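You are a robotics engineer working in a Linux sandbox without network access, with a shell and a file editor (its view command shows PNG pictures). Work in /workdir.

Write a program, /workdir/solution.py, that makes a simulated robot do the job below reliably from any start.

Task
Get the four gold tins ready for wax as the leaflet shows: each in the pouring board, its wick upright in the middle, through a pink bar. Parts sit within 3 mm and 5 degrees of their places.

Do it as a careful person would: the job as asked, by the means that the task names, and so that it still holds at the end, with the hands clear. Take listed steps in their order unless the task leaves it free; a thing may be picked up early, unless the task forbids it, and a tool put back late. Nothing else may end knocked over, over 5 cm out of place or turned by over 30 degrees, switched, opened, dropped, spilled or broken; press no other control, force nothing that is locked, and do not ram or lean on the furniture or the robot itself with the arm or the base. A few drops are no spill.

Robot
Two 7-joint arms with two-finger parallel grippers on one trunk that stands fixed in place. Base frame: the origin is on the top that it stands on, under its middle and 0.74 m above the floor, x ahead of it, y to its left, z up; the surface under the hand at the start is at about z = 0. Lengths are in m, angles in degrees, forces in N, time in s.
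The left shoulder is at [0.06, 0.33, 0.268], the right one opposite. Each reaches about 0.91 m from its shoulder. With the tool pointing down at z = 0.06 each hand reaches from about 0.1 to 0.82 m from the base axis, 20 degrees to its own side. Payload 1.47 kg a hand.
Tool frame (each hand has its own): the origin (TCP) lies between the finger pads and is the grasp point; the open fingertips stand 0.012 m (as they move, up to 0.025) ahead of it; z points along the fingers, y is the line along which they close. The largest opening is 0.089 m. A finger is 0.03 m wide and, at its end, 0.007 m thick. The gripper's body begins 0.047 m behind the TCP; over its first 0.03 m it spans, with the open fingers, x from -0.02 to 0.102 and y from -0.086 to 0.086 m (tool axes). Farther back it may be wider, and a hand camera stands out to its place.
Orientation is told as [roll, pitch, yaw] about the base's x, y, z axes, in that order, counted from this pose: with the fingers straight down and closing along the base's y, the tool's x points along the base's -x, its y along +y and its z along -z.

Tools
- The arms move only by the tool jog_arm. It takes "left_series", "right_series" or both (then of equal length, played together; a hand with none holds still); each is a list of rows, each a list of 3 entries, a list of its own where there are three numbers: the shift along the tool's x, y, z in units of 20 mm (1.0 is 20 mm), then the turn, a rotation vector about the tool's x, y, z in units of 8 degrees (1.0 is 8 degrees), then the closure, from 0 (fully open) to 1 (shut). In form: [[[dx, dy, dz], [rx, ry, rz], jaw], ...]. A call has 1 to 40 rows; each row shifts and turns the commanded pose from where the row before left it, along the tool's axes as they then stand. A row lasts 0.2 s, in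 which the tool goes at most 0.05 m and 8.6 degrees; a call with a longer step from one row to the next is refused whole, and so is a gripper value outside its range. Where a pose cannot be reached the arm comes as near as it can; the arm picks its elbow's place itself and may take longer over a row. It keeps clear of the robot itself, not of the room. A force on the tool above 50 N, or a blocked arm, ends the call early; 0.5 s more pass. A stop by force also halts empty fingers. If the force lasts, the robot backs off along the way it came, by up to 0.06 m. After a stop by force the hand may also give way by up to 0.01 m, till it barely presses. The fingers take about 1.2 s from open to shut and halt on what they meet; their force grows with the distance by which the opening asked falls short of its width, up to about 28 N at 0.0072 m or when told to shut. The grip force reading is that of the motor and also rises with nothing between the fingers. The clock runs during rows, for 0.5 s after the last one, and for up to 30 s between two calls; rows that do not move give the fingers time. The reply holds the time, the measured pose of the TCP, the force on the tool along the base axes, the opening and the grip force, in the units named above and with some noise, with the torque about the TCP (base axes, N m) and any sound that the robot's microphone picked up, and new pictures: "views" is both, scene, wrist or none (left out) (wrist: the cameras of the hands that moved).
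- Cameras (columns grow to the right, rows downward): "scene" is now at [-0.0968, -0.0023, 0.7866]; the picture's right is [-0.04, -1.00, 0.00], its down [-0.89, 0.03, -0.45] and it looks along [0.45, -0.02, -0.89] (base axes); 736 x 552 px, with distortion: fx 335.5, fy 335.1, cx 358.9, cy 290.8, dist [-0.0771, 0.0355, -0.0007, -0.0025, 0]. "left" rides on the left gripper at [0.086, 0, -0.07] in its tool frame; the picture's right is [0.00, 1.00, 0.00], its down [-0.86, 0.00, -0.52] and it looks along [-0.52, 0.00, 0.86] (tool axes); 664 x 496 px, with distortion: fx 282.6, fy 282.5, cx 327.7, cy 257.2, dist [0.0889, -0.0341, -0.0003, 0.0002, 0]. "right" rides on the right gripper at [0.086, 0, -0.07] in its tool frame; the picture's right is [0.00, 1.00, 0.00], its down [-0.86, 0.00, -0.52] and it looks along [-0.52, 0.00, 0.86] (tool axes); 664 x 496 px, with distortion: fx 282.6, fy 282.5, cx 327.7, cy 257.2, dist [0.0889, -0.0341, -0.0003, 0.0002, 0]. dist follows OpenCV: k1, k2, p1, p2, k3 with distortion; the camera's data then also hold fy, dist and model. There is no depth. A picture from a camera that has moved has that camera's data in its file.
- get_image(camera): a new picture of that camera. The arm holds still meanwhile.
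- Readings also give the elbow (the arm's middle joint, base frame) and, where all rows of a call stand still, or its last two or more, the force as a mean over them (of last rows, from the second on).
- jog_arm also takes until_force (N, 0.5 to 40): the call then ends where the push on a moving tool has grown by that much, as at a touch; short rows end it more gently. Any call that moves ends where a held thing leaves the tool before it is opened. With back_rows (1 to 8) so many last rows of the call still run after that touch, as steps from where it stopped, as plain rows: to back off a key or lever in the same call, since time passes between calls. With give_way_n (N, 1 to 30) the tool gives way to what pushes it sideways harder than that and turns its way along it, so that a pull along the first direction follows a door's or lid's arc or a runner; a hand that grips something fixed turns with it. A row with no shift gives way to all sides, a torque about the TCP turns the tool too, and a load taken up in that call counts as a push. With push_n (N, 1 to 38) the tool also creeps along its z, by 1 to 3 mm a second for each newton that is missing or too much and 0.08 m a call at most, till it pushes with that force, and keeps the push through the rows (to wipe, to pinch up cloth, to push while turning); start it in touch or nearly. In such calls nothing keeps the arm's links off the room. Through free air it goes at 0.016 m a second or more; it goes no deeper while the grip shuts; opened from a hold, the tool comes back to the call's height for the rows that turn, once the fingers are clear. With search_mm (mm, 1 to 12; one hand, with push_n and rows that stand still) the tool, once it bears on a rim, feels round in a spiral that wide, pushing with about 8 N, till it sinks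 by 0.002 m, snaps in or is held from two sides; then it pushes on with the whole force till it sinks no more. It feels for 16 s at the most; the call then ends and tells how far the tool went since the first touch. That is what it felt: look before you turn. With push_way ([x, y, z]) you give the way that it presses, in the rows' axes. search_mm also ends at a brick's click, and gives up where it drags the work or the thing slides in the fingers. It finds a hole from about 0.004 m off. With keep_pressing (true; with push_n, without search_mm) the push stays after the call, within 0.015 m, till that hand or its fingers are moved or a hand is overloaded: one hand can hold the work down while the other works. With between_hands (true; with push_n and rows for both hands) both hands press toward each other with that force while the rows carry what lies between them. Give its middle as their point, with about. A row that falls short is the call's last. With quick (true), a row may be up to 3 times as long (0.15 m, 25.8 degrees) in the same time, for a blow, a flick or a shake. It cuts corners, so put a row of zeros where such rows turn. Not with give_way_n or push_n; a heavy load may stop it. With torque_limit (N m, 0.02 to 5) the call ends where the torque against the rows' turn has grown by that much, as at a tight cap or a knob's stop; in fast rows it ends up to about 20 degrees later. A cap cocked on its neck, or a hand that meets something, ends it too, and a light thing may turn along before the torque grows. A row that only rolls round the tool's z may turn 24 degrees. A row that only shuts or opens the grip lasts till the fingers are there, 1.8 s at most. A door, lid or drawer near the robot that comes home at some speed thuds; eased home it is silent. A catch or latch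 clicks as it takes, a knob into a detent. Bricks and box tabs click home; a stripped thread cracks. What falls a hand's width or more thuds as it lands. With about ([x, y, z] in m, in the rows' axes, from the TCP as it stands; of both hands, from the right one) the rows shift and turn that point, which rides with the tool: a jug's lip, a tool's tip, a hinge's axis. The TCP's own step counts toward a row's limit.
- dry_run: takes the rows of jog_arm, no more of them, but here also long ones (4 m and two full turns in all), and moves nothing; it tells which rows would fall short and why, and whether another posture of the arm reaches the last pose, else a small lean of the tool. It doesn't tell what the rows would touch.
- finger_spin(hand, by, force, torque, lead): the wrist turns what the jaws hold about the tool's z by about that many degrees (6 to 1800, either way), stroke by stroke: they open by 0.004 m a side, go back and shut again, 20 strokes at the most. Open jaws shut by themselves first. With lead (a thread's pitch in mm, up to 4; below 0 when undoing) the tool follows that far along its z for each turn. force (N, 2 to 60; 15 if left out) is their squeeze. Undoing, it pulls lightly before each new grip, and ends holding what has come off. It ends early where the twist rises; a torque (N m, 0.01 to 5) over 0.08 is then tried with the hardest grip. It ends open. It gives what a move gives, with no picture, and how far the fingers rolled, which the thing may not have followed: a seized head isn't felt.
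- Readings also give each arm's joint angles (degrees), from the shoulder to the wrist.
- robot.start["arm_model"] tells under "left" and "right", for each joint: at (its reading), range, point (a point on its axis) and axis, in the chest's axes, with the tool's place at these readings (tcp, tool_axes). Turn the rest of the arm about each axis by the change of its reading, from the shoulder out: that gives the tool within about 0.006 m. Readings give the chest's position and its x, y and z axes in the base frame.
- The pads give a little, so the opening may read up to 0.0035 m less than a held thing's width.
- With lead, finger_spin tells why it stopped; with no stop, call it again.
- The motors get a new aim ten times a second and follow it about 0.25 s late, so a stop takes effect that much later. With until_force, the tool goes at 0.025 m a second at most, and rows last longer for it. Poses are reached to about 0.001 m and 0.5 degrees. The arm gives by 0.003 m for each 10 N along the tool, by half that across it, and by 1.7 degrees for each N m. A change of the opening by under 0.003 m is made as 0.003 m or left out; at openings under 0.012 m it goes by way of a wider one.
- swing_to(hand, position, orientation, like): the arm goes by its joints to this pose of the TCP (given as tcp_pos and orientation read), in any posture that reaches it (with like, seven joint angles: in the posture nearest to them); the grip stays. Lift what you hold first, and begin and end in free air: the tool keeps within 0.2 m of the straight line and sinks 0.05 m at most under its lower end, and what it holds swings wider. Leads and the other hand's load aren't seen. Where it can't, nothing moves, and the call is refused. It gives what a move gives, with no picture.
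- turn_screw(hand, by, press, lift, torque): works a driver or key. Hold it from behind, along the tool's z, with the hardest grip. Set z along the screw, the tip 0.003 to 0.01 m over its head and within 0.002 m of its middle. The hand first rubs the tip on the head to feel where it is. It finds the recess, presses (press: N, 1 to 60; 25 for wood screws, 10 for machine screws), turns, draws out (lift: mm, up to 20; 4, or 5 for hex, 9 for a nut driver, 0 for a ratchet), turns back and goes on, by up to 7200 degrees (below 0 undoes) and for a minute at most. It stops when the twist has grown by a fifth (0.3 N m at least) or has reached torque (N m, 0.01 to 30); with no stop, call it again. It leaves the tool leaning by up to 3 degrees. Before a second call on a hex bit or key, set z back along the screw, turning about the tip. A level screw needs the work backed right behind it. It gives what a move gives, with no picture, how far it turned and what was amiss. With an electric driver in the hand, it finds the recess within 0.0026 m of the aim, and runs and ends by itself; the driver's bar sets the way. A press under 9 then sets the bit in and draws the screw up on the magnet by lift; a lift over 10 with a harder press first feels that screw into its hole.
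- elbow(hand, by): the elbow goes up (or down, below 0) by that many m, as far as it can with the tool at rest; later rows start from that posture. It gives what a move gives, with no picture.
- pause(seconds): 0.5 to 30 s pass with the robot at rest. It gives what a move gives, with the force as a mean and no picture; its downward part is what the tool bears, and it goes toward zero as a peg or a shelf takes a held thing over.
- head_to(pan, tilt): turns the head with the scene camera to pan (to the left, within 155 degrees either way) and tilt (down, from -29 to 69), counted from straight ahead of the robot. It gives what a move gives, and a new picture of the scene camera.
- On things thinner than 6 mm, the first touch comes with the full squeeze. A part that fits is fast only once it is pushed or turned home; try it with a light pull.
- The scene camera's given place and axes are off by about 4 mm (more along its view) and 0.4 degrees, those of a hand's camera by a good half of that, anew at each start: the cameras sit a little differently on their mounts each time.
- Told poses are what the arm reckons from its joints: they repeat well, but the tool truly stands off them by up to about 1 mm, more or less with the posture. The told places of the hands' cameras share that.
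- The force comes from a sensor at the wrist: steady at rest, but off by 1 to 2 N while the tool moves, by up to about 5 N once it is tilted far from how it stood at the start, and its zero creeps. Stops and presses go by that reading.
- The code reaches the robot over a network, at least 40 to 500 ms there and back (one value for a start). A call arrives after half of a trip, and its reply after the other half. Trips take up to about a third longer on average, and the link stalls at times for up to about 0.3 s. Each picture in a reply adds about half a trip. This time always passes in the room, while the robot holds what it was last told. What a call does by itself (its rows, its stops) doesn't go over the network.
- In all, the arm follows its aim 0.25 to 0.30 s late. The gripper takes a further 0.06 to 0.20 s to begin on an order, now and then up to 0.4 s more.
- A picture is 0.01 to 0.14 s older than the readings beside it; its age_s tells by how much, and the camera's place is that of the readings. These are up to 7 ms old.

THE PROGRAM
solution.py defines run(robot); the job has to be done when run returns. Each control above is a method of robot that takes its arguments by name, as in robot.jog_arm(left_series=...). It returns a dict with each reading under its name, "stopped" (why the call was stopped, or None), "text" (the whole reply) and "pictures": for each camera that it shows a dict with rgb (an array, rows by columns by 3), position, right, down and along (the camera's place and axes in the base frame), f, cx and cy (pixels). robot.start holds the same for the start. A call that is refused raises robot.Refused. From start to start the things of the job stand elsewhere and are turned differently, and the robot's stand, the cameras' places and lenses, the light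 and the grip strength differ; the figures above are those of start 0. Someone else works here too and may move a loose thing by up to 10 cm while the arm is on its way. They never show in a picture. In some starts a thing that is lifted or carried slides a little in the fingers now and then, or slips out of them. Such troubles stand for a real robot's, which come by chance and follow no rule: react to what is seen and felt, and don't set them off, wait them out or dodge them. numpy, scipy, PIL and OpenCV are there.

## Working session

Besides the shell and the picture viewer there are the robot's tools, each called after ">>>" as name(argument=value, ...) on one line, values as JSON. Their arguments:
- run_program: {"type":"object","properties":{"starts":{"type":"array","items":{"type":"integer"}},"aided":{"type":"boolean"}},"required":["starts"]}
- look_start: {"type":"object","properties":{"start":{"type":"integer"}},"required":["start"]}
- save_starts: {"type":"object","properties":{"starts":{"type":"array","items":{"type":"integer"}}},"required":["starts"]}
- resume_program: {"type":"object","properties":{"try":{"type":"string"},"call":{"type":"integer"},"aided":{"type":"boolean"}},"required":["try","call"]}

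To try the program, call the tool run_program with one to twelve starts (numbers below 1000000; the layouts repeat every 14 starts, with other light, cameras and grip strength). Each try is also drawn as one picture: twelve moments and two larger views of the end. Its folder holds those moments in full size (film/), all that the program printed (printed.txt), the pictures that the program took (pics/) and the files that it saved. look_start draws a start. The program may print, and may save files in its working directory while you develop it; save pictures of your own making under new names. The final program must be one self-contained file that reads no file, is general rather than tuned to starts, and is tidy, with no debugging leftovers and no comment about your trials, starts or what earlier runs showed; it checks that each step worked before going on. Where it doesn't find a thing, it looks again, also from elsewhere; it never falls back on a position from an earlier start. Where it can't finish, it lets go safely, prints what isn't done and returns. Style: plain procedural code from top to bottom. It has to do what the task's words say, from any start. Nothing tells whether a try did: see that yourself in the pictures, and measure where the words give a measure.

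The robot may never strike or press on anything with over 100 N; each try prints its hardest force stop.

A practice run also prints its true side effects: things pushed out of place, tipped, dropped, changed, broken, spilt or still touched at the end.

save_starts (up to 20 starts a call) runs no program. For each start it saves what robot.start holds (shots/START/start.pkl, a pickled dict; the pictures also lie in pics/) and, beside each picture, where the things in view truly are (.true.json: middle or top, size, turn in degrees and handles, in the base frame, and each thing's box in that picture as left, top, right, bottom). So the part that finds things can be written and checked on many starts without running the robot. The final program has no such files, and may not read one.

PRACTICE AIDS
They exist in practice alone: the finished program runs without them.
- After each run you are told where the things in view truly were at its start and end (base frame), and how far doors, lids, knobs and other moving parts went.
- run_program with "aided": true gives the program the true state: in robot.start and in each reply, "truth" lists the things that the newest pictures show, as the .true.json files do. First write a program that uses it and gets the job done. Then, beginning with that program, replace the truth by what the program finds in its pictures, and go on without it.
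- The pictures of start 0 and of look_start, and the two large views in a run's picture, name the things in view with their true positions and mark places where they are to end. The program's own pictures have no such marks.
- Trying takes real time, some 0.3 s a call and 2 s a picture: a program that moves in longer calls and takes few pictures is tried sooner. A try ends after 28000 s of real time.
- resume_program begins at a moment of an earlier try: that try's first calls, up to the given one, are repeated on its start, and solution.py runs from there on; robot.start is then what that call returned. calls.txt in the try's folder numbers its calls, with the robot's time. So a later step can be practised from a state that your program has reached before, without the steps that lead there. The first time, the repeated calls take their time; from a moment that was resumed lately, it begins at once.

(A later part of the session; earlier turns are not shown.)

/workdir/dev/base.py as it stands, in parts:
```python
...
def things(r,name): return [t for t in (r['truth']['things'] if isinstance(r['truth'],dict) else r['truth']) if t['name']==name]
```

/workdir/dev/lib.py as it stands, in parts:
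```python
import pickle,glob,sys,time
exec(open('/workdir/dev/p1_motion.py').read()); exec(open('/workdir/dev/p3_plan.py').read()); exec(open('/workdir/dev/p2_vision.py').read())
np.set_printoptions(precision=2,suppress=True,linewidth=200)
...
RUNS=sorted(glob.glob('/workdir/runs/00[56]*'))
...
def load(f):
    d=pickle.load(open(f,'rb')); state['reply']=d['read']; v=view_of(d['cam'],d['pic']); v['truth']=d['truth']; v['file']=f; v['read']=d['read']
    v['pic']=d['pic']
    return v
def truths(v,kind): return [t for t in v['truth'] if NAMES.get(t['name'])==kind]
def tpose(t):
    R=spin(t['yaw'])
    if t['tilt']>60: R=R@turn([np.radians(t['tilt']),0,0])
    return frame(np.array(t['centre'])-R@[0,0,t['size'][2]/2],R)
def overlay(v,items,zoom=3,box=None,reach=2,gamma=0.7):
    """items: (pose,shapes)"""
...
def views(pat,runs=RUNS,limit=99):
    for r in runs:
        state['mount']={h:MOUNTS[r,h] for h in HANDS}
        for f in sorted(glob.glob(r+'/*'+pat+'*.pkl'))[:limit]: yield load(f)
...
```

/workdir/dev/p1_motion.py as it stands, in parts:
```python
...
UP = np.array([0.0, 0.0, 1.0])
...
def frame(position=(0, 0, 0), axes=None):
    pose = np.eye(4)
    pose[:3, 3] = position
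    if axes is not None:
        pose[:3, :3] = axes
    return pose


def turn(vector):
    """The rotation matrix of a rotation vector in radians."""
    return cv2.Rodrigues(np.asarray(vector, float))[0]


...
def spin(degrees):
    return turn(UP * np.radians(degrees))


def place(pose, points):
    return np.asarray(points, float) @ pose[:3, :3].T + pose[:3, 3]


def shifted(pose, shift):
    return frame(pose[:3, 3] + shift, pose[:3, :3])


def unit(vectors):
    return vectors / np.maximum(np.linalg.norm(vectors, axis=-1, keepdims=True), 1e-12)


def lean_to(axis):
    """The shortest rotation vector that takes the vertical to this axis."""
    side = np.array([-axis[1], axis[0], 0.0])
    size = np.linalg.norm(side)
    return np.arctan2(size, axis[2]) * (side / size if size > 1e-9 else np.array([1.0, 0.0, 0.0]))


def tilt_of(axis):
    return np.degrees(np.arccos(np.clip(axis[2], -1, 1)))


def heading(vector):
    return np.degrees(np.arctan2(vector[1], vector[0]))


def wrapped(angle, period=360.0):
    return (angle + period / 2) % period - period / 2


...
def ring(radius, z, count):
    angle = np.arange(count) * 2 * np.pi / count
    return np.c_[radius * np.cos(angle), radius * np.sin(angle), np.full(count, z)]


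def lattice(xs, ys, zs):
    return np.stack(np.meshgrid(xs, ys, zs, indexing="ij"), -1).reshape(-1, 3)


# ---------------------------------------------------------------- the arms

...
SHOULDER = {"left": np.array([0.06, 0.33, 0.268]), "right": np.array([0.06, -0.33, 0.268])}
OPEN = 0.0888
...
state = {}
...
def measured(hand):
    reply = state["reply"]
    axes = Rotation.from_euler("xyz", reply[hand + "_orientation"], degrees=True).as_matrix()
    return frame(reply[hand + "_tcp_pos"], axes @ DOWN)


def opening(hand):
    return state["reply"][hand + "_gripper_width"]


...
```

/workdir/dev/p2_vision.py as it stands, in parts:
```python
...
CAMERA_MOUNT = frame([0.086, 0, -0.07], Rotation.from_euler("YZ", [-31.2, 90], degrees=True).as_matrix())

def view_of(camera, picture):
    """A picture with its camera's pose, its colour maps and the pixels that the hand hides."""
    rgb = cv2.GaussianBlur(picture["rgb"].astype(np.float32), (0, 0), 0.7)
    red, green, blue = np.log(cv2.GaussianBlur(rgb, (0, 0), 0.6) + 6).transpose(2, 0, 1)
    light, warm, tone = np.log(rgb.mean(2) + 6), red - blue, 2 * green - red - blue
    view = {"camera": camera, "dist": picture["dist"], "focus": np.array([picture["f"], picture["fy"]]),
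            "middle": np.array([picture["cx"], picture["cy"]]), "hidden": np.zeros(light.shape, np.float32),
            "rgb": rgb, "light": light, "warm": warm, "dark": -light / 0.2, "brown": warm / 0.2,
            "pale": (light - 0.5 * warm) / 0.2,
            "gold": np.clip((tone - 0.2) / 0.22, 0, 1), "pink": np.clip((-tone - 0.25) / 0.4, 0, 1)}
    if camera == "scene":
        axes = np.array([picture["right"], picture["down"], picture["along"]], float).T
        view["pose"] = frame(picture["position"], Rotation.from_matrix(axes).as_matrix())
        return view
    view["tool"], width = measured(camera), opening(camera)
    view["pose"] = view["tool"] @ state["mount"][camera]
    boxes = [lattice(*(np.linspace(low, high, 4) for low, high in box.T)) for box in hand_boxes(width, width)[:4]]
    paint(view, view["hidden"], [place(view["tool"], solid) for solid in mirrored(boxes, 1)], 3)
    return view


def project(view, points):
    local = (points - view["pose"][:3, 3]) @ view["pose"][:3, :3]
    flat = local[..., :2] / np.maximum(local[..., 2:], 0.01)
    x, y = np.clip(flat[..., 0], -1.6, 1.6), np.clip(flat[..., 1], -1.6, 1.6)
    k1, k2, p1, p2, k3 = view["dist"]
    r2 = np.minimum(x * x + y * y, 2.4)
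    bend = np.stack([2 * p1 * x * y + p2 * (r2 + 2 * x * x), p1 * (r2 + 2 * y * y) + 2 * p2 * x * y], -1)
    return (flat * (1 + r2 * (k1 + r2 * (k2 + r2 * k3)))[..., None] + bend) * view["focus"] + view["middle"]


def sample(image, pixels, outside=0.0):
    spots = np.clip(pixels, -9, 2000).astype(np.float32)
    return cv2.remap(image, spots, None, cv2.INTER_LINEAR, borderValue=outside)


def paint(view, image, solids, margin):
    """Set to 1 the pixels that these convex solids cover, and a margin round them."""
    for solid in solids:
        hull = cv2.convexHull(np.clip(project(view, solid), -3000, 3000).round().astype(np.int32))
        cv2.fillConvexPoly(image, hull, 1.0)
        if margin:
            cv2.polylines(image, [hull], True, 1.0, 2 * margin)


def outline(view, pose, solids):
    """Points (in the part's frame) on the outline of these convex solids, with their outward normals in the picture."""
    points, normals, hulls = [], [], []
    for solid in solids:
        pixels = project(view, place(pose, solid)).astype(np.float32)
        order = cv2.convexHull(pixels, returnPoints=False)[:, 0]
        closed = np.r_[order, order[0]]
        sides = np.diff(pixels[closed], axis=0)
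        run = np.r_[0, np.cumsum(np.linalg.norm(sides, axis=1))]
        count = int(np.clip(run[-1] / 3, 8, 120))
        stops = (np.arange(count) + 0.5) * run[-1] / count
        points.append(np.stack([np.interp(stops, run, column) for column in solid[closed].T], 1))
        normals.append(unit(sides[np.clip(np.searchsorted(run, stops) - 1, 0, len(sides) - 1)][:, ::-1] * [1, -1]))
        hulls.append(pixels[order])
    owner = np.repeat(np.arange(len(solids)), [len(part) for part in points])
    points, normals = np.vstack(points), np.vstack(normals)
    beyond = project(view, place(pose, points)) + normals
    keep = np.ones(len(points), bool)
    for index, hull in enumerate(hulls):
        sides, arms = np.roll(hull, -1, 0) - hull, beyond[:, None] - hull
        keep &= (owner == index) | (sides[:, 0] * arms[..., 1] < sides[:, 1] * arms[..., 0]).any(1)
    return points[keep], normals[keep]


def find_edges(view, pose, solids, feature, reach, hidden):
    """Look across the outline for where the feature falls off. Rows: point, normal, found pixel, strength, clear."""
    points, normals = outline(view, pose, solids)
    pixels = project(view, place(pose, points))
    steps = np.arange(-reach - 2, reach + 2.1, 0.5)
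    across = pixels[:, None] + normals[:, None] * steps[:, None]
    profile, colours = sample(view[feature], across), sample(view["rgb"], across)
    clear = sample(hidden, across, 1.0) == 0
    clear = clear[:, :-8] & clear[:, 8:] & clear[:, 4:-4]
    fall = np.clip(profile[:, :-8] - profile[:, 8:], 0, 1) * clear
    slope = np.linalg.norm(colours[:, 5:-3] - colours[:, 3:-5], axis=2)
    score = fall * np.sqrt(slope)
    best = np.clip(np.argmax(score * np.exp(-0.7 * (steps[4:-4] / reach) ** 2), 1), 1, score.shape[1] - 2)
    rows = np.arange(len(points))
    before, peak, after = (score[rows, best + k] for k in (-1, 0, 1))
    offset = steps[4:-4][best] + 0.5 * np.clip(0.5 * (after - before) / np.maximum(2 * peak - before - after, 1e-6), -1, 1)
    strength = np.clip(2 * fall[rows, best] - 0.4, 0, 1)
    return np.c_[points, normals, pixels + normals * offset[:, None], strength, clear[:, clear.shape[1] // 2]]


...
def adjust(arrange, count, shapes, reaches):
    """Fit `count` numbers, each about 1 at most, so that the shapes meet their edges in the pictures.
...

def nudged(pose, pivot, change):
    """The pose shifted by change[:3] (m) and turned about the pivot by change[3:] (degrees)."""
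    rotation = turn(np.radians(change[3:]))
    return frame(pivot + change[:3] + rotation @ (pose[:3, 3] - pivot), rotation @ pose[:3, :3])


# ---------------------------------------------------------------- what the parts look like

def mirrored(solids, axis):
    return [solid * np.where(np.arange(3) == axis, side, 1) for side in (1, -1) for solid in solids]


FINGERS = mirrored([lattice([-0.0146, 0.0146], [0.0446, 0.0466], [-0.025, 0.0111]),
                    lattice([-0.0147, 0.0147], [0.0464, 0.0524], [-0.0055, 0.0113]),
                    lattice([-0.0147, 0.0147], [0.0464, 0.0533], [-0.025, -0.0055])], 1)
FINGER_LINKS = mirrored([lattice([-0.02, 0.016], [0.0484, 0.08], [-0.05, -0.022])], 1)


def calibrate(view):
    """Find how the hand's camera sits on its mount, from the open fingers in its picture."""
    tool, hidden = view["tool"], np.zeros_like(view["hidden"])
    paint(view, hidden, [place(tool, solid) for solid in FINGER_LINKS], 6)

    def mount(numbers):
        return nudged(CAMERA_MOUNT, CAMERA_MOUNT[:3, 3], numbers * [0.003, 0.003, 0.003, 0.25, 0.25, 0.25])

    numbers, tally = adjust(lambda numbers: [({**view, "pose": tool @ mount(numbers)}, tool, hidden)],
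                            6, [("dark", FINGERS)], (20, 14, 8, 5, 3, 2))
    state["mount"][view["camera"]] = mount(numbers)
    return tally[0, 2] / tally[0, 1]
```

```bash
cd /workdir && python - <<'E'
s=open('dev/p2_vision.py').read()
s=s[:s.index('# ---------------------------------------------------------------- what the parts look like')]
a=s.index('def view_of'); b=s.index('def project')
s=s[:a]+'''def view_of(camera, picture):
    """A picture with its camera's pose, its colour maps and the pixels that the hand hides."""
    rgb = cv2.GaussianBlur(picture["rgb"].astype(np.float32), (0, 0), 0.7)
    logs = np.log(cv2.GaussianBlur(rgb, (0, 0), 0.6) + 6)
    behind = np.log(cv2.medianBlur(rgb.astype(np.uint8), 25).astype(np.float32) + 6)
    light, warm, tone = np.log(rgb.mean(2) + 6), logs[..., 0] - logs[..., 2], logs @ np.float32([-1, 2, -1])
    view = {"dist": picture["dist"], "focus": np.array([picture["f"], picture["fy"]]),
            "middle": np.array([picture["cx"], picture["cy"]]), "hidden": np.zeros(light.shape, np.float32),
            "rgb": rgb, "colour": logs / 0.3, "dark": -light / 0.2, "warm": warm / 0.2, "cool": -warm / 0.2,
            "pale": (light - 0.5 * warm) / 0.2, "thin": np.linalg.norm(logs - behind, axis=2) / 0.25,
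            "gold": np.clip((tone - 0.2) / 0.22, 0, 1), "pink": np.clip((-tone - 0.25) / 0.4, 0, 1)}
    if camera == "scene":
        axes = np.array([picture["right"], picture["down"], picture["along"]], float).T
        view["pose"] = frame(picture["position"], Rotation.from_matrix(axes).as_matrix())
        return view
    view["tool"], width = measured(camera), opening(camera)
    view["pose"] = view["tool"] @ state["mount"][camera]
    boxes = [lattice(*(np.linspace(low, high, 4) for low, high in box.T)) for box in hand_boxes(width, width)[:4]]
    view["hidden"] = covered(view, [(view["tool"], mirrored(boxes, 1))], 3)
    return view


def look(camera):
    return view_of(camera, state["robot"].get_image(camera=camera)["pictures"][camera])


'''+s[b:]
a=s.index('def paint'); b=s.index('def outline')
s=s[:a]+'''def covered(view, bodies, margin):
    """The hidden pixels, with those added that these (pose, convex solids) cover, and a margin round them."""
    image = view["hidden"].copy()
    for pose, solids in bodies:
        for solid in solids:
            points = place(pose, solid)
            if np.max((points - view["pose"][:3, 3]) @ view["pose"][:3, 2]) > 0.02:
                hull = cv2.convexHull(np.clip(project(view, points), -3000, 3000).round().astype(np.int32))
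                cv2.fillConvexPoly(image, hull, 1.0)
                cv2.polylines(image, [hull], True, 1.0, 2 * margin)
    return image


'''+s[b:]
s=s.replace('''    spots = np.clip(pixels, -9, 2000).astype(np.float32)
    return cv2.remap(image, spots, None, cv2.INTER_LINEAR, borderValue=outside)
''','''    spots = np.clip(pixels, -9, 2000).astype(np.float32)
    return np.concatenate([cv2.remap(image, spots[first:first + 30000], None, cv2.INTER_LINEAR, borderValue=outside)
                           for first in range(0, len(spots), 30000)])
''')
s=s.replace('''    fall = np.clip(profile[:, :-8] - profile[:, 8:], 0, 1) * clear
''','''    fall = profile[:, :-8] - profile[:, 8:]
    fall = np.clip(np.linalg.norm(fall, axis=2) if fall.ndim == 3 else fall, 0, 1) * clear
''')
open('dev/p2_vision.py','w').write(s.rstrip()+'\n')
s=open('dev/p1_motion.py').read()
s=s.replace('''# ---------------------------------------------------------------- the arms''','''def mirrored(solids, axis):
    return [solid * np.where(np.arange(3) == axis, side, 1) for side in (1, -1) for solid in solids]


def nudged(pose, pivot, change):
    """The pose shifted by change[:3] (m) and turned about the pivot by change[3:] (degrees)."""
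    rotation = turn(np.radians(change[3:]))
    return frame(pivot + change[:3] + rotation @ (pose[:3, 3] - pivot), rotation @ pose[:3, :3])


# ---------------------------------------------------------------- the arms''')
open('dev/p1_motion.py','w').write(s)
s=open('dev/p2_vision.py').read(); s=s[:s.index('def nudged')].rstrip()+'\n'; open('dev/p2_vision.py','w').write(s)
E
cat > dev/p0_parts.py <<'E'


# ---------------------------------------------------------------- the things, each in its own frame (origin under its middle)

KINDS = ("tin", "wick", "bar")
HEIGHT = {"tin": 0.042, "wick": 0.073, "bar": 0.0155}
TIN_RADIUS, TAB_RADIUS, STEM_RADIUS = 0.028, 0.010, 0.0015
BAR_HALF, BAR_SIDE, BOSS_RADIUS, FOOT_HEIGHT = 0.036, 0.007, 0.0085, 0.0055
POCKETS = np.array([[0.048, 0.048], [-0.048, 0.048], [0.048, -0.048], [-0.048, -0.048]])
SEATED_Z = {"tin": 0.012, "wick": 0.016, "bar": 0.0485}
SLABS = {"board": (0.095, 0.095, 0.022), "tin mat": (0.095, 0.090, 0.006), "wick mat": (0.115, 0.095, 0.006)}
LEAFLET_HALF, LEAFLET_HEIGHT, LEAFLET_SLOPE = 0.21, 0.265, 0.51

STEM = np.vstack([ring(STEM_RADIUS, z, 8) for z in (0.016, HEIGHT["wick"])])
TAB = np.vstack([ring(TAB_RADIUS, z, 24) for z in (0, 0.001)])
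MOUTH = ring(0.0259, 0.0417, 36)
POCKET_RIMS = [ring(0.029, SLABS["board"][2], 36) + [x, y, 0] for x, y in POCKETS]
SHEET = np.array([[LEAFLET_SLOPE * z, y, z] for y in np.linspace(-1, 1, 5) * LEAFLET_HALF for z in (0.002, LEAFLET_HEIGHT)])
SOLIDS = {
    "tin": [np.vstack([ring(0.0255, 0, 36), ring(0.0275, 0.002, 36), ring(TIN_RADIUS, HEIGHT["tin"], 36)])],
    "wick": [np.vstack([STEM, ring(0.002, 0, 8)]), TAB],
    "bar": [lattice([-BAR_HALF, 0, BAR_HALF], [-BAR_SIDE, BAR_SIDE], [FOOT_HEIGHT, 0.0153]),
            np.vstack([ring(0.0088, z, 20) for z in (FOOT_HEIGHT, 0.0153)]),
            *mirrored([np.vstack([lattice([0.0313, BAR_HALF], [-BAR_SIDE, BAR_SIDE], [0]),
                                  lattice([0.0278, BAR_HALF], [-BAR_SIDE, BAR_SIDE], [0.0064])])], 0)],
    **{name: [lattice(np.linspace(-x, x, 5), np.linspace(-y, y, 5), [0, z])] for name, (x, y, z) in SLABS.items()},
}
CLOUD = {
    "tin": np.vstack([ring(TIN_RADIUS, z, count) for z, count in ((0.002, 24), (0.015, 24), (0.029, 24), (0.042, 48))]),
    "wick": np.vstack([ring(TAB_RADIUS, 0.0005, 12), lattice([0], [0], np.linspace(0.005, HEIGHT["wick"], 14))]),
    "bar": lattice(np.linspace(-BAR_HALF, BAR_HALF, 11), [-BAR_SIDE, BAR_SIDE], [0, HEIGHT["bar"]]),
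}
FINGERS = mirrored([lattice([-0.0146, 0.0146], [0.0446, 0.0466], [-0.025, 0.0111]),
                    lattice([-0.0147, 0.0147], [0.0464, 0.0524], [-0.0055, 0.0113]),
                    lattice([-0.0147, 0.0147], [0.0464, 0.0533], [-0.025, -0.0055])], 1)
FINGER_LINKS = mirrored([lattice([-0.02, 0.016], [0.0484, 0.08], [-0.05, -0.022])], 1)


def middle_of(kind, pose):
    return place(pose, UP * HEIGHT[kind] / 2)


def resting(kind, axes, spot):
    """The pose of a part, turned like this, that rests with its middle over this spot of a level surface."""
    lowest = (np.vstack(SOLIDS[kind]) @ axes[2]).min()
    return frame(spot - np.r_[axes[:2, 2] * HEIGHT[kind] / 2, lowest], axes)


def ground(points, margin=0.0):
    """The height of the table, mat or board under these points."""
    height = np.zeros(points.shape[:-1])
    for name, pose in state["slabs"].items():
        local = np.abs((points[..., :2] - pose[:2, 3]) @ pose[:2, :2])
        height = np.maximum(height, SLABS[name][2] * (local < np.add(SLABS[name][:2], margin)).all(-1))
    return height


def fingertip(width):
    """How far the fingertips stand ahead of the TCP at this opening."""
    return 0.012 + np.sqrt(0.055 ** 2 - (0.0355 - (OPEN - width) / 2) ** 2) - 0.042


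def hand_boxes(narrow, wide):
    """Boxes (tool frame, one side of y) round the hand as it opens from narrow to wide."""
    tip = fingertip(narrow)
    return np.array([
        [[-0.015, narrow / 2, tip - 0.050], [0.015, wide / 2 + 0.009, tip]],
        [[-0.020, narrow / 2, -0.080], [0.020, wide / 2 + 0.028, tip - 0.042]],
        [[-0.020, narrow / 2, -0.090], [0.020, 0.060 + 0.3 * wide, tip - 0.056]],
        [[-0.022, 0.0, -0.090], [0.022, 0.052, -0.047]],
        [[-0.040, 0.0, -0.160], [0.040, 0.052, -0.085]],
        [[-0.048, 0.0, -0.300], [0.048, 0.048, -0.160]],
        [[0.069, 0.0, -0.090], [0.103, 0.014, -0.052]],
        [[0.030, 0.0, -0.140], [0.090, 0.006, -0.075]]])


def room_gap(points):
    """How far these points are in front of the leaflet, the shelves beside it and the wall behind."""
    local = place(np.linalg.inv(state["leaflet"]), points)
    sheet = (LEAFLET_SLOPE * local[..., 2] - local[..., 0]) * 0.89
    sheet = np.maximum(sheet, np.maximum(np.abs(local[..., 1]) - LEAFLET_HALF, local[..., 2] - LEAFLET_HEIGHT) - 0.005)
    back = state["leaflet"][0, 3]
    shelves = np.maximum(back + 0.055 - points[..., 0], points[..., 2] - 0.12)
    return np.minimum(np.minimum(sheet, shelves), back + 0.17 - points[..., 0])


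def body_gap(points):
    """About how far these points are from the arms' bases and the head's post."""
    gap = np.hypot(points[..., 0] - 0.03, points[..., 1]) - 0.06
    radius = np.interp(points[..., 2], [0.12, 0.22], [0.065, 0.105])
    for shoulder in SHOULDER.values():
        gap = np.minimum(gap, np.linalg.norm(points[..., :2] - shoulder[:2], axis=-1) - radius)
    return gap
E
cat > dev/p2b_find.py <<'E'


# ---------------------------------------------------------------- finding things in pictures

CELL = 0.002
TABLE = lattice(np.arange(0.06, 0.62, CELL), np.arange(-0.68, 0.68, CELL), [0.0]).reshape(280, -1, 3)
COARSE, FINE = (12, 8, 5, 3, 2), (6, 4, 2, 2)


def calibrate(hand, view):
    """Find how the hand's camera sits on its mount, from the open fingers in its picture."""
    tool = view["tool"]
    hidden = covered({**view, "hidden": 0 * view["hidden"]}, [(tool, FINGER_LINKS)], 6)

    def mount(numbers):
        return nudged(CAMERA_MOUNT, CAMERA_MOUNT[:3, 3], numbers * [0.003, 0.003, 0.003, 0.25, 0.25, 0.25])

    numbers, tally = adjust(lambda numbers: [({**view, "pose": tool @ mount(numbers)}, tool, hidden)],
                            6, [("dark", FINGERS)], (20, 14) + COARSE)
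    state["mount"][hand] = mount(numbers)
    view["pose"] = tool @ state["mount"][hand]
    return tally[0, 2] > 0.7 * tally[0, 1]


def fit(view, shapes, pose, pivot, play, reaches, hidden=None, axes=np.eye(3)):
    """Shift and turn a thing, by about `play` (m, degrees) along and about these axes, onto its edges in a picture."""
    hidden = view["hidden"] if hidden is None else hidden

    def moved(numbers):
        change = numbers * play
        return nudged(pose, pivot, np.r_[axes @ change[:3], axes @ change[3:]])

    numbers, tally = adjust(lambda numbers: [(view, moved(numbers), hidden)], 6, shapes, reaches)
    total, clear, met = tally.sum(0)
    return {"pose": moved(numbers), "seen": clear / total, "match": met / max(clear, 1), "strain": np.abs(numbers).max(),
            "matches": tally[:, 2] / np.maximum(tally[:, 1], 1), "range": np.linalg.norm(pivot - view["pose"][:3, 3])}


def shapes_of(kind, pose, view):
    """The outlines that show a part, each with the colour map that falls off across it."""
    if kind == "bar":
        return [("pink", SOLIDS["bar"])]
    if kind == "wick":
        return [("thin", [STEM]), ("colour", [TAB])]
    facing = unit(view["pose"][:3, 3] - place(pose, UP * HEIGHT["tin"])) @ pose[:3, 2] > 0.25
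    return [("dark", [MOUTH])] * int(facing) + [("gold", SOLIDS["tin"])] * int(not facing or pose[2, 2] < 0.7)


def fit_part(view, kind, pose, reaches=FINE, hidden=None, rise=0.004):
    standing = kind == "wick" and pose[2, 2] > 0.99
    play = [0.008, 0.008, 0.002, 1, 1, 1] if standing else [0.008, 0.008, rise, 6, 6, 15]
    found = fit(view, shapes_of(kind, pose, view), pose, middle_of(kind, pose), play, reaches, hidden)
    needed = 0.45 if kind == "wick" or (kind == "tin" and pose[2, 2] < 0.7) else 0.62
    return {**found, "kind": kind, "good": found["seen"] > 0.5 and found["match"] > needed and found["strain"] < 4}


def bodies_of(things):
    return [(thing["pose"], SOLIDS[thing["kind"]]) for thing in things]


def from_above(view, image, points, hidden):
    """A map of the table: the picture's values at these points, 0 where they don't show or lie off the work area."""
    pixels = project(view, points)
    clear = (sample(hidden, pixels, 1.0) == 0) & (room_gap(points) > 0) & (body_gap(points) > -0.005)
    return sample(image.astype(np.float32), pixels) * clear


def oblong_scores(plan, half_length, half_width, border, yaws):
    """For each yaw and each cell of a map: its mean inside an oblong there, less its mean on a border round it."""
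    size = int(np.hypot(half_length + border, half_width + border) / CELL)
    cells = lattice(np.arange(-size, size + 1), np.arange(-size, size + 1), [0]).reshape(2 * size + 1, -1, 3) * CELL
    scores = []
    for yaw in yaws:
        out = (np.abs(cells @ spin(yaw))[..., :2] - [half_length, half_width]).max(-1)
        inside, around = out <= 0, (out > 0.002) & (out <= border)
        scores.append(cv2.filter2D(plan, -1, inside / inside.sum() - around / around.sum(), borderType=cv2.BORDER_CONSTANT))
    return np.array(scores)


def find_slab(view, name, side=0):
    """The pose of the board, or of a mat on that side (1 left, -1 right), or None."""
    length, width, height = SLABS[name]
    points = TABLE + UP * height
    clear = from_above(view, np.ones_like(view["hidden"]), points, view["hidden"]) > 0
    warm, dark = (from_above(view, view[key], points, view["hidden"]) for key in ("warm", "dark"))
    bare = clear & (warm > 0.4) & (warm < 2.6)
    if not bare.any():
        return None
    bare &= dark <= np.median(dark[bare])
    warm, dark = warm - np.median(warm[bare]), dark - np.median(dark[bare])
    likeness = warm - 1.2 if name == "board" else np.minimum(-warm - 0.8, dark - 1.2)
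    yaws = range(-42, 48, 6) if name == "board" else range(-90, 90, 6)
    scores = oblong_scores(np.clip(2 * likeness, -1, 1) * clear, length, width, 0.016, yaws) * (TABLE[..., 1] * side >= 0)
    turned, row, column = np.unravel_index(scores.argmax(), scores.shape)
    pose = frame(TABLE[row, column], spin(yaws[turned]))
    found = fit(view, [("warm" if name == "board" else "cool", SOLIDS[name])], pose, pose[:3, 3], [0.01, 0.01, 0, 0, 0, 5], COARSE)
    return found["pose"] if scores.max() > 0.8 and found["match"] > 0.3 else None


def find_leaflet(view):
    """The pose of the leaflet's foot, which the hands have to keep off, or None."""
    along, up = np.linspace(-1, 1, 24) * LEAFLET_HALF, np.linspace(0.01, 0.25, 12)
    edge = np.vstack([lattice([0], along, [0.002]), *([LEAFLET_SLOPE, 0, 1] * up[:, None] + [0, y, 0] for y in along[[0, -1]])])
    inward = np.vstack([np.tile([0.45, 0, 0.89], (24, 1)), np.tile([0, 1, 0], (12, 1)), np.tile([0, -1, 0], (12, 1))]) * 0.005
    feet = lattice(np.arange(0.36, 0.62, 0.004), np.arange(-0.30, 0.20, 0.005), [0])
    scores = []
    for yaw in range(-12, 13, 2):
        inner, outer = (sample(view["pale"], project(view, feet[:, None] + (edge + s * inward) @ spin(yaw).T)) for s in (1, -1))
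        score = np.clip(inner - outer, -0.5, 1).mean(1)
        scores.append((score.max(), yaw, *feet[score.argmax()]))
    score, yaw, *foot = max(scores)
    return frame(foot, spin(yaw)) if score > 0.3 else None


def tin_guesses(view, spot, any_way):
    away = unit((spot - view["pose"][:3, 3]) * [1, 1, 0])
    groups = [[frame(spot + shift * away) for shift in (0, 0.012, -0.012)]]
    if any_way:
        turns = [turn([np.pi, 0, 0])] + [spin(yaw) @ turn([np.pi / 2, 0, 0]) for yaw in range(0, 360, 30)]
        groups.append([resting("tin", axes, spot + shift * away) for axes in turns for shift in (0, -0.014)])
    return groups


def bar_guesses(spot, yaw):
    levels = [spot[2]] + [SEATED_Z["bar"], SEATED_Z["bar"] + FOOT_HEIGHT] * int(spot[2] >= SLABS["board"][2])
    return [[resting("bar", spin(yaw) @ turn([np.radians(roll), 0, 0]), np.r_[spot[:2], z])
             for roll in (0, 90, 180, -90) for z in levels]]


def along_sight(view, spot, pose):
    """The pose moved along the line of sight through this spot, keeping its height."""
    sight = spot - view["pose"][:3, 3]
    return shifted(pose, sight * [1, 1, 0] * (pose[2, 3] - ground(spot)) / sight[2])


def find_coloured(view, kind, known, any_way):
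    """Tins or bars in this picture other than the known things."""
    base = TABLE + UP * ground(TABLE)[..., None]
    level, colour = (0.042, "gold") if kind == "tin" else (0.012, "pink")
    size, yaws = ((0.020, 0.020, 0.012), [0]) if kind == "tin" else ((0.034, 0.006, 0.012), range(0, 180, 10))
    bodies = bodies_of([thing for thing in known if thing["kind"] == kind])
    found, tried = [], np.ones(TABLE.shape[:2], bool)
    for _ in range(8):
        plan = from_above(view, view[colour], base + UP * level, covered(view, bodies + bodies_of(found), 2))
        scores = (oblong_scores(plan, *size, yaws) + cv2.blur(plan, (5, 5))) * tried
        if scores.max() < 1.0:
            break
        turned, row, column = np.unravel_index(scores.argmax(), scores.shape)
        spot = base[row, column]
        tried &= np.linalg.norm(base - spot, axis=2) > 0.025
        for group in tin_guesses(view, spot, any_way) if kind == "tin" else bar_guesses(spot, yaws[turned]):
            group = [along_sight(view, spot, pose) if kind == "bar" else pose for pose in group]
            fits = [fit_part(view, kind, pose, COARSE) for pose in group]
            fits = [part for part in fits if part["good"] and not overlaps(part, known + found)]
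            if fits:
                found.append(max(fits, key=lambda part: part["match"] - 0.01 * part["strain"]))
                break
    return found


def overlaps(part, things):
    """Whether one of these things already is about where this part is."""
    room = {"tin": 0.04, "wick": 0.015, "bar": 0.011}[part["kind"]]
    middle = middle_of(part["kind"], part["pose"])
    return any(np.linalg.norm(middle_of(thing["kind"], thing["pose"]) - middle) < room
               for thing in things if thing["kind"] == part["kind"])


def stem_scores(view, feet, axes, lengths, hidden):
    """How well a thin streak shows along each of these stems, and ends with it."""
    points = feet[:, None] + axes[:, None] * np.r_[lengths, 0.079, 0.084][:, None]
    pixels = project(view, points)
    run = pixels[:, -1] - pixels[:, 0]
    half = STEM_RADIUS * view["focus"][0] / np.linalg.norm(points - view["pose"][:3, 3], axis=2, keepdims=True) + 2.5
    across = unit(run[:, ::-1] * [1, -1])[:, None] * half
    on, left, right = (sample(view["pale"], pixels + side * across) for side in (0, 1, -1))
    streak = np.clip(np.maximum(on - np.maximum(left, right), 0.7 * (np.minimum(left, right) - on)), 0, 1)
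    streak *= sample(hidden, pixels, 1.0) == 0
    return (streak[:, :-2].mean(1) - 0.25 * streak[:, -2:].mean(1)) * (np.linalg.norm(run, axis=1) > 14)


def wick_guesses(view, known, hidden, any_way):
    """Feet, axes and scores of stems that stand on the ground; with any_way also of those that lie, or lean in a tin."""
    base = TABLE + UP * ground(TABLE)[..., None]
    ways = [(UP[None], 0.03, 0.0)]
    if any_way:
        ways.append((ring(0.993, -0.118, 72), 0.006, TAB_RADIUS))
    guesses = [(np.zeros((0, 3)), np.zeros((0, 3)), np.zeros(0))]
    for axes, level, foot_height in ways:
        thin = from_above(view, view["thin"], base + UP * level, hidden) * (np.abs(base - view["pose"][:3, 3]).max(2) < 0.4)
        spots = base[thin > max(0.35, np.partition(thin.ravel(), -4000)[-4000])]
        feet = (spots[:, None] - axes * [0.035, 0.035, 0] + UP * foot_height).reshape(-1, 3)
        if len(feet):
            axes = np.tile(axes, (len(spots), 1))
            guesses.append((feet, axes, stem_scores(view, feet, axes, np.linspace(0.012, 0.070, 12), hidden)))
    for tin in [thing for thing in known if thing["kind"] == "tin" and any_way]:
        feet = lattice(np.arange(-4, 5) * 0.004, np.arange(-4, 5) * 0.004, [0.011])
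        feet = feet[np.hypot(feet[:, 0], feet[:, 1]) < 0.019]
        rests = np.vstack([ring(radius, HEIGHT["tin"], int(radius / 0.0003) + 1) for radius in np.arange(9) * 0.003])
        axes = unit(rests[None] - feet[:, None]).reshape(-1, 3) @ tin["pose"][:3, :3].T
        feet = place(tin["pose"], np.repeat(feet, len(rests), 0))
        guesses.append((feet, axes, stem_scores(view, feet, axes, np.linspace(0.030, 0.070, 12), hidden)))
    return (np.concatenate(column) for column in zip(*guesses))


def find_wicks(view, known, any_way):
    """Wicks in this picture other than the known things."""
    hidden = covered(view, bodies_of([thing for thing in known if thing["kind"] != "tin"]), 2)
    feet, axes, scores = wick_guesses(view, known, hidden, any_way)
    found = []
    for _ in range(24 if any_way else 10):
        if not len(scores) or scores.max() < 0.25:
            break
        best = scores.argmax()
        part = fit_part(view, "wick", frame(feet[best], turn(lean_to(axes[best]))), (4, 3, 2, 2))
        part["score"] = scores[best]
        scores[(np.linalg.norm(feet - feet[best], axis=1) < 0.008) & (axes @ axes[best] > 0.96)] = 0
        if part["good"] and not overlaps(part, known + found):
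            found.append(part)
            middles = project(view, (feet + 0.04 * axes)[:, None])
            scores *= sample(covered(view, bodies_of([part]), 4), middles)[:, 0] == 0
    return found
E
python - <<'E'
s=open('/workdir/dev/lib.py').read()
s=s.replace("exec(open('/workdir/dev/p1_motion.py').read()); exec(open('/workdir/dev/p3_plan.py').read()); exec(open('/workdir/dev/p2_vision.py').read())","for _f in ('p1_motion','p0_parts','p2_vision','p2b_find'): exec(compile(open('/workdir/dev/%s.py'%_f).read(),_f,'exec'))")
open('/workdir/dev/lib.py','w').write(s)
E
cat > /tmp/m.py <<'E'
exec(open('dev/lib.py').read())
def shot_truth(s):
    seen={}
    for f in glob.glob('shots/%d/**/*.true.json'%s,recursive=True):
        j=json.load(open(f))
        for t in (j['things'] if isinstance(j,dict) else j): seen[t['name']]=t
    return seen
import json
for r in RUNS:
    s=int(r.split('start')[1]); T=shot_truth(s); state['slabs']={}
    v=next(views('scene_all',[r]),None) or next(views('scene',[r])); t0=time.time()
    L=find_leaflet(v); state['leaflet']=L; lt=T['wick leaflet']; LT=frame([*lt['centre'][:2],0],spin(lt['yaw']+90))@frame([-.0965,0,0])
    B=find_slab(v,'board'); bt=T['pouring board']
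    out=[s,(L-LT)[:2,3]*1000,round(heading(L[:,0])-lt['yaw']-90),'board',(B[:2,3]-bt['centre'][:2])*1000,round(wrapped(heading(B[:,0])-bt['yaw'],90),1)]
    for h,name,tn in (('left','tin mat','tin board'),('right','wick mat','wick board')):
        v=next(views(h+'_survey',[r])); m=find_slab(v,name,1 if h=='left' else -1)
        out+=[name,None if m is None else (m[:2,3].round(3),round(heading(m[:,0]))),(T[tn]['centre'][:2],T[tn]['yaw']+90) if tn in T else '']
    print(*out,round(time.time()-t0,1))
E
python /tmp/m.py
```

```text
0 [-1.63  1.95] -1 board [-2.8   0.63] -0.4 tin mat (array([0.28, 0.28]), 0)  wick mat (array([ 0.28, -0.36]), 0) ([0.28, -0.365], 0.0) 1.2
1 [6.26 1.73] 0 board [ 4.26 -1.34] 0.7 tin mat (array([0.28, 0.33]), 2)  wick mat (array([ 0.28, -0.32]), -3) ([0.283, -0.319], -3.0) 1.1
10 [-2.56  3.63] 0 board [-2.37  0.42] 0.1 tin mat (array([0.33, 0.23]), 2) ([0.33, 0.228], 2.0) wick mat (array([ 0.33, -0.42]), -5) ([0.331, -0.423], -5.0) 1.1
11 [ 0.49 -6.32] -1 board [-2.77 -8.89] -0.6 tin mat (array([0.28, 0.28]), 0) ([0.28, 0.275], 0.0) wick mat (array([ 0.29, -0.36]), 2) ([0.29, -0.362], 2.0) 1.2
12 [ 5.49 -6.68] -1 board [ 1.57 -5.9 ] -0.3 tin mat (array([0.33, 0.35]), 4)  wick mat (array([ 0.33, -0.31]), 0) ([0.33, -0.315], 0.0) 1.2
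13 [7.49 0.68] 1 board [ 3.48 -0.25] -0.5 tin mat (array([0.26, 0.3 ]), 12)  wick mat (array([ 0.28, -0.36]), 0) ([0.28, -0.365], 0.0) 1.1
2 [-16.51  -4.32] 1 board [-15.16  -0.09] -0.3 tin mat (array([0.33, 0.28]), 0)  wick mat (array([ 0.33, -0.36]), 0) ([0.33, -0.365], 0.0) 1.1
7 [ 3.5 10. ] 0 board [4.67 5.89] 0.9 tin mat (array([0.29, 0.29]), 13) ([0.289, 0.296], 13.0) wick mat (array([ 0.28, -0.36]), 0) ([0.28, -0.365], 0.0) 1.1
8 [16.5  3. ] 0 board [10.63  0.66] -0.3 tin mat (array([0.33, 0.32]), 0)  wick mat (array([ 0.33, -0.32]), 0) ([0.33, -0.315], 0.0) 1.1
```

```bash
cd /workdir && cat >> dev/lib.py <<'E'
import json
def shot_truth(s):
    seen={}
    for f in glob.glob('/workdir/shots/%d/**/*.true.json'%s,recursive=True):
        j=json.load(open(f))
        for t in (j['things'] if isinstance(j,dict) else j): seen[t['name']]=t
    return seen
def setup(r):
    T=shot_truth(int(r.split('start')[1])%14); lt=T['wick leaflet']; state['leaflet']=frame([*lt['centre'][:2],0],spin(lt['yaw']+90))@frame([-.0965,0,0])
    state['slabs']={}; S={'board':frame([*T['pouring board']['centre'][:2],0],spin(wrapped(T['pouring board']['yaw'],90)))}
    for h,name in (('left','tin mat'),('right','wick mat')): S[name]=find_slab(next(views(h+'_survey',[r])),name,1 if h=='left' else -1)
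    state['slabs']=S
def crop(v,kind,pose,size=230):
    p=project(v,place(pose,np.vstack(SOLIDS[kind]))); c=(p.min(0)+p.max(0))/2; h=max(np.ptp(p,axis=0).max()/2+12,20)
    return overlay(v,[(pose,shapes_of(kind,pose,v))],zoom=size/(2*h),box=np.r_[c-h,c+h],gamma=.8)
E
cat > /tmp/m.py <<'E'
exec(open('dev/lib.py').read())
ANY=len(sys.argv)>2
bad=[];good={k:[] for k in KINDS};tt=[]
for r in RUNS:
    setup(r)
    for pat in sys.argv[1].split(','):
      for v in list(views(pat,[r]))[::2]:
        t0=time.time(); known=[]
        for kind in ('tin','bar'): known+=find_coloured(v,kind,known,ANY)
        known+=find_wicks(v,known,ANY); tt.append(time.time()-t0)
        for kind in KINDS:
            T=[t for t in truths(v,kind)]; used=set()
            for p in [p for p in known if p['kind']==kind]:
                m=middle_of(kind,p['pose']); d=[np.linalg.norm(m-t['centre']) for t in T]
                j=int(np.argmin(d)) if d else -1
                if j<0 or d[j]>0.008 or abs(tilt_of(p['pose'][:3,2])-T[j]['tilt'])>12:
                    print('FALSE',len(bad),v['file'][14:],kind,m.round(3),round(tilt_of(p['pose'][:3,2])),j>=0 and (round(d[j]*1000),T[j]['tilt']),p['matches'],round(p['range'],2),round(p.get('score',0),2),round(p['strain'],1)); bad.append(crop(v,kind,p['pose']))
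                else: used.add(j); good[kind].append([d[j]*1000,abs(tilt_of(p['pose'][:3,2])-T[j]['tilt']),p['match'],p['matches'][0],p['matches'][-1],p.get('score',0)])
            for j,t in enumerate(T):
                if j not in used and not (kind=='wick' and t['centre'][2]>0.05):
                    f=fit_part(v,kind,tpose(t))
                    if f['seen']>0.8 and f['range']<0.40:
                        print('MISS ',len(bad),v['file'][14:],kind,t['centre'],t['tilt'],f['matches'],round(f['range'],2)); bad.append(crop(v,kind,tpose(t)))
for k in KINDS:
    if good[k]: g=np.array(good[k]); print(k,len(g),'med',np.median(g,0),'min',g.min(0),'p5',np.percentile(g,5,axis=0),'max',g.max(0))
print(np.mean(tt),np.max(tt))
if bad: sheet(bad[:40])
E
python /tmp/m.py survey | tail -50
```

```text
FALSE 457 006_start8/010_left_survey.pkl wick [0.56 0.38 0.04] 0 (646, 0) [0.61 0.67] 0.48 0.62 0.1
FALSE 458 006_start8/010_left_survey.pkl wick [0.36 0.26 0.04] 0 (516, 0) [0.5  0.64] 0.34 0.59 0.2
FALSE 459 006_start8/010_left_survey.pkl wick [0.39 0.25 0.04] 0 (501, 0) [0.36 0.66] 0.34 0.48 0.4
FALSE 460 006_start8/020_left_survey.pkl wick [0.36 0.26 0.04] 0 (510, 0) [0.39 0.69] 0.33 0.57 0.6
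FALSE 461 006_start8/020_left_survey.pkl wick [0.56 0.38 0.04] 0 (649, 0) [0.6 0.5] 0.48 0.55 0.2
FALSE 462 006_start8/020_left_survey.pkl wick [0.38 0.25 0.04] 0 (501, 0) [0.44 0.72] 0.34 0.43 0.6
FALSE 463 006_start8/020_left_survey.pkl wick [0.37 0.28 0.04] 0 (536, 0) [0.33 0.7 ] 0.35 0.41 0.4
FALSE 464 006_start8/020_left_survey.pkl wick [0.35 0.35 0.04] 0 (603, 0) [0.56 0.37] 0.38 0.38 0.3
FALSE 465 006_start8/020_left_survey.pkl wick [0.5  0.15 0.04] 0 (409, 0) [0.77 0.24] 0.37 0.37 0.4
FALSE 466 006_start8/020_left_survey.pkl wick [0.4  0.36 0.04] 0 (613, 0) [0.38 0.68] 0.39 0.36 0.3
FALSE 467 006_start8/031_right_survey.pkl tin [ 0.3  -0.17  0.04] 4 (17, 0) [0.84] 0.47 0 0.7
FALSE 468 006_start8/031_right_survey.pkl tin [ 0.39 -0.15  0.04] 4 (19, 0) [0.82] 0.49 0 0.6
FALSE 469 006_start8/031_right_survey.pkl tin [ 0.29 -0.07  0.04] 3 (15, 0) [0.88] 0.56 0 0.8
FALSE 470 006_start8/031_right_survey.pkl tin [ 0.38 -0.06  0.04] 3 (16, 0) [0.91] 0.57 0 0.7
FALSE 471 006_start8/031_right_survey.pkl wick [ 0.31 -0.38  0.04] 0 (127, 0) [0.58 0.3 ] 0.33 0.73 0.4
FALSE 472 006_start8/031_right_survey.pkl wick [ 0.28 -0.19  0.06] 0 (66, 0) [0.52 0.64] 0.44 0.44 0.4
FALSE 473 006_start8/031_right_survey.pkl wick [ 0.41 -0.18  0.06] 0 (77, 0) [0.44 0.72] 0.46 0.37 0.0
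FALSE 474 006_start8/041_right_survey.pkl tin [ 0.3  -0.17  0.04] 4 (18, 0) [0.83] 0.47 0 0.7
FALSE 475 006_start8/041_right_survey.pkl tin [ 0.29 -0.07  0.04] 3 (22, 0) [0.87] 0.54 0 0.5
FALSE 476 006_start8/041_right_survey.pkl tin [ 0.39 -0.15  0.04] 4 (20, 0) [0.77] 0.49 0 0.6
FALSE 477 006_start8/041_right_survey.pkl tin [ 0.38 -0.07  0.05] 4 (28, 0) [0.83] 0.55 0 0.9
FALSE 478 006_start8/041_right_survey.pkl wick [ 0.56 -0.33  0.04] 0 (165, 0) [0.5  0.68] 0.43 0.53 0.7
FALSE 479 006_start8/041_right_survey.pkl wick [ 0.31 -0.38  0.04] 0 (129, 0) [0.57 0.4 ] 0.34 0.5 0.1
FALSE 480 006_start8/041_right_survey.pkl wick [ 0.28 -0.19  0.06] 0 (102, 0) [0.54 0.49] 0.45 0.41 0.3
FALSE 481 006_start8/052_right_survey.pkl tin [ 0.3  -0.16  0.04] 4 (17, 0) [0.82] 0.47 0 0.7
FALSE 482 006_start8/052_right_survey.pkl tin [ 0.29 -0.08  0.05] 4 (33, 0) [0.77] 0.53 0 1.8
FALSE 483 006_start8/052_right_survey.pkl tin [ 0.4  -0.15  0.04] 4 (18, 0) [0.84] 0.49 0 0.7
FALSE 484 006_start8/052_right_survey.pkl tin [ 0.38 -0.06  0.04] 3 (21, 0) [0.84] 0.56 0 0.9
FALSE 485 006_start8/052_right_survey.pkl wick [ 0.4  -0.13  0.06] 0 (9, 0) [0.58 0.51] 0.49 0.81 0.4
FALSE 486 006_start8/052_right_survey.pkl wick [ 0.31 -0.38  0.04] 0 (231, 0) [0.58 0.37] 0.33 0.67 0.2
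FALSE 487 006_start8/052_right_survey.pkl wick [ 0.28 -0.19  0.06] 0 (47, 0) [0.48 0.72] 0.44 0.38 0.4
FALSE 488 006_start8/058_right_survey.pkl tin [ 0.3  -0.16  0.04] 4 (17, 0) [0.81] 0.47 0 0.8
FALSE 489 006_start8/058_right_survey.pkl tin [ 0.29 -0.08  0.05] 4 (33, 0) [0.8] 0.53 0 1.8
FALSE 490 006_start8/058_right_survey.pkl tin [ 0.38 -0.06  0.04] 3 (22, 0) [0.83] 0.56 0 0.8
FALSE 491 006_start8/058_right_survey.pkl tin [ 0.38 -0.19  0.04] 2 (57, 0) [0.75] 0.45 0 1.7
FALSE 492 006_start8/058_right_survey.pkl wick [ 0.3  -0.16  0.06] 0 (10, 0) [0.77 0.45] 0.47 0.93 0.8
FALSE 493 006_start8/058_right_survey.pkl wick [ 0.56 -0.33  0.04] 0 (253, 0) [0.44 0.67] 0.44 0.47 0.4
FALSE 494 006_start8/058_right_survey.pkl wick [ 0.28 -0.19  0.06] 0 (45, 0) [0.51 0.55] 0.44 0.39 0.4
FALSE 495 006_start8/058_right_survey.pkl wick [ 0.37 -0.18  0.06] 0 (49, 0) [0.43 0.64] 0.45 0.37 0.2
FALSE 496 006_start8/058_right_survey.pkl bar [ 0.39 -0.15  0.06] 1 (9, 0) [0.79] 0.48 0 1.2
FALSE 497 006_start8/068_right_survey.pkl tin [ 0.29 -0.07  0.04] 3 (14, 0) [0.89] 0.56 0 0.8
FALSE 498 006_start8/068_right_survey.pkl tin [ 0.38 -0.19  0.04] 2 (56, 0) [0.74] 0.45 0 1.7
FALSE 499 006_start8/068_right_survey.pkl wick [ 0.32 -0.15  0.06] 0 (19, 0) [0.42 0.53] 0.47 0.36 0.3
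FALSE 500 006_start8/068_right_survey.pkl bar [ 0.3  -0.16  0.07] 1 (17, 0) [0.81] 0.45 0 1.3
FALSE 501 006_start8/068_right_survey.pkl bar [ 0.39 -0.15  0.06] 1 (8, 0) [0.8] 0.48 0 1.3
FALSE 502 006_start8/068_right_survey.pkl bar [ 0.38 -0.06  0.06] 0 (20, 0) [0.71] 0.54 0 0.8
tin 59 med [3.   2.33 0.94 0.94 0.94 0.  ] min [1.08 0.3  0.68 0.68 0.68 0.  ] p5 [1.25 0.76 0.82 0.82 0.82 0.  ] max [7.93 4.9  0.98 0.98 0.98 0.  ]
wick 47 med [2.26 0.06 0.61 0.6  0.63 0.78] min [0.5  0.   0.46 0.21 0.34 0.47] p5 [0.66 0.01 0.47 0.3  0.41 0.52] max [7.94 0.13 0.76 0.86 0.94 0.98]
bar 145 med [1.54 2.2  0.9  0.9  0.9  0.  ] min [0.14 0.05 0.74 0.74 0.74 0.  ] p5 [0.35 0.42 0.81 0.81 0.81 0.  ] max [8.   4.72 0.96 0.96 0.96 0.  ]
1.1755749948563115 1.897984266281128
```

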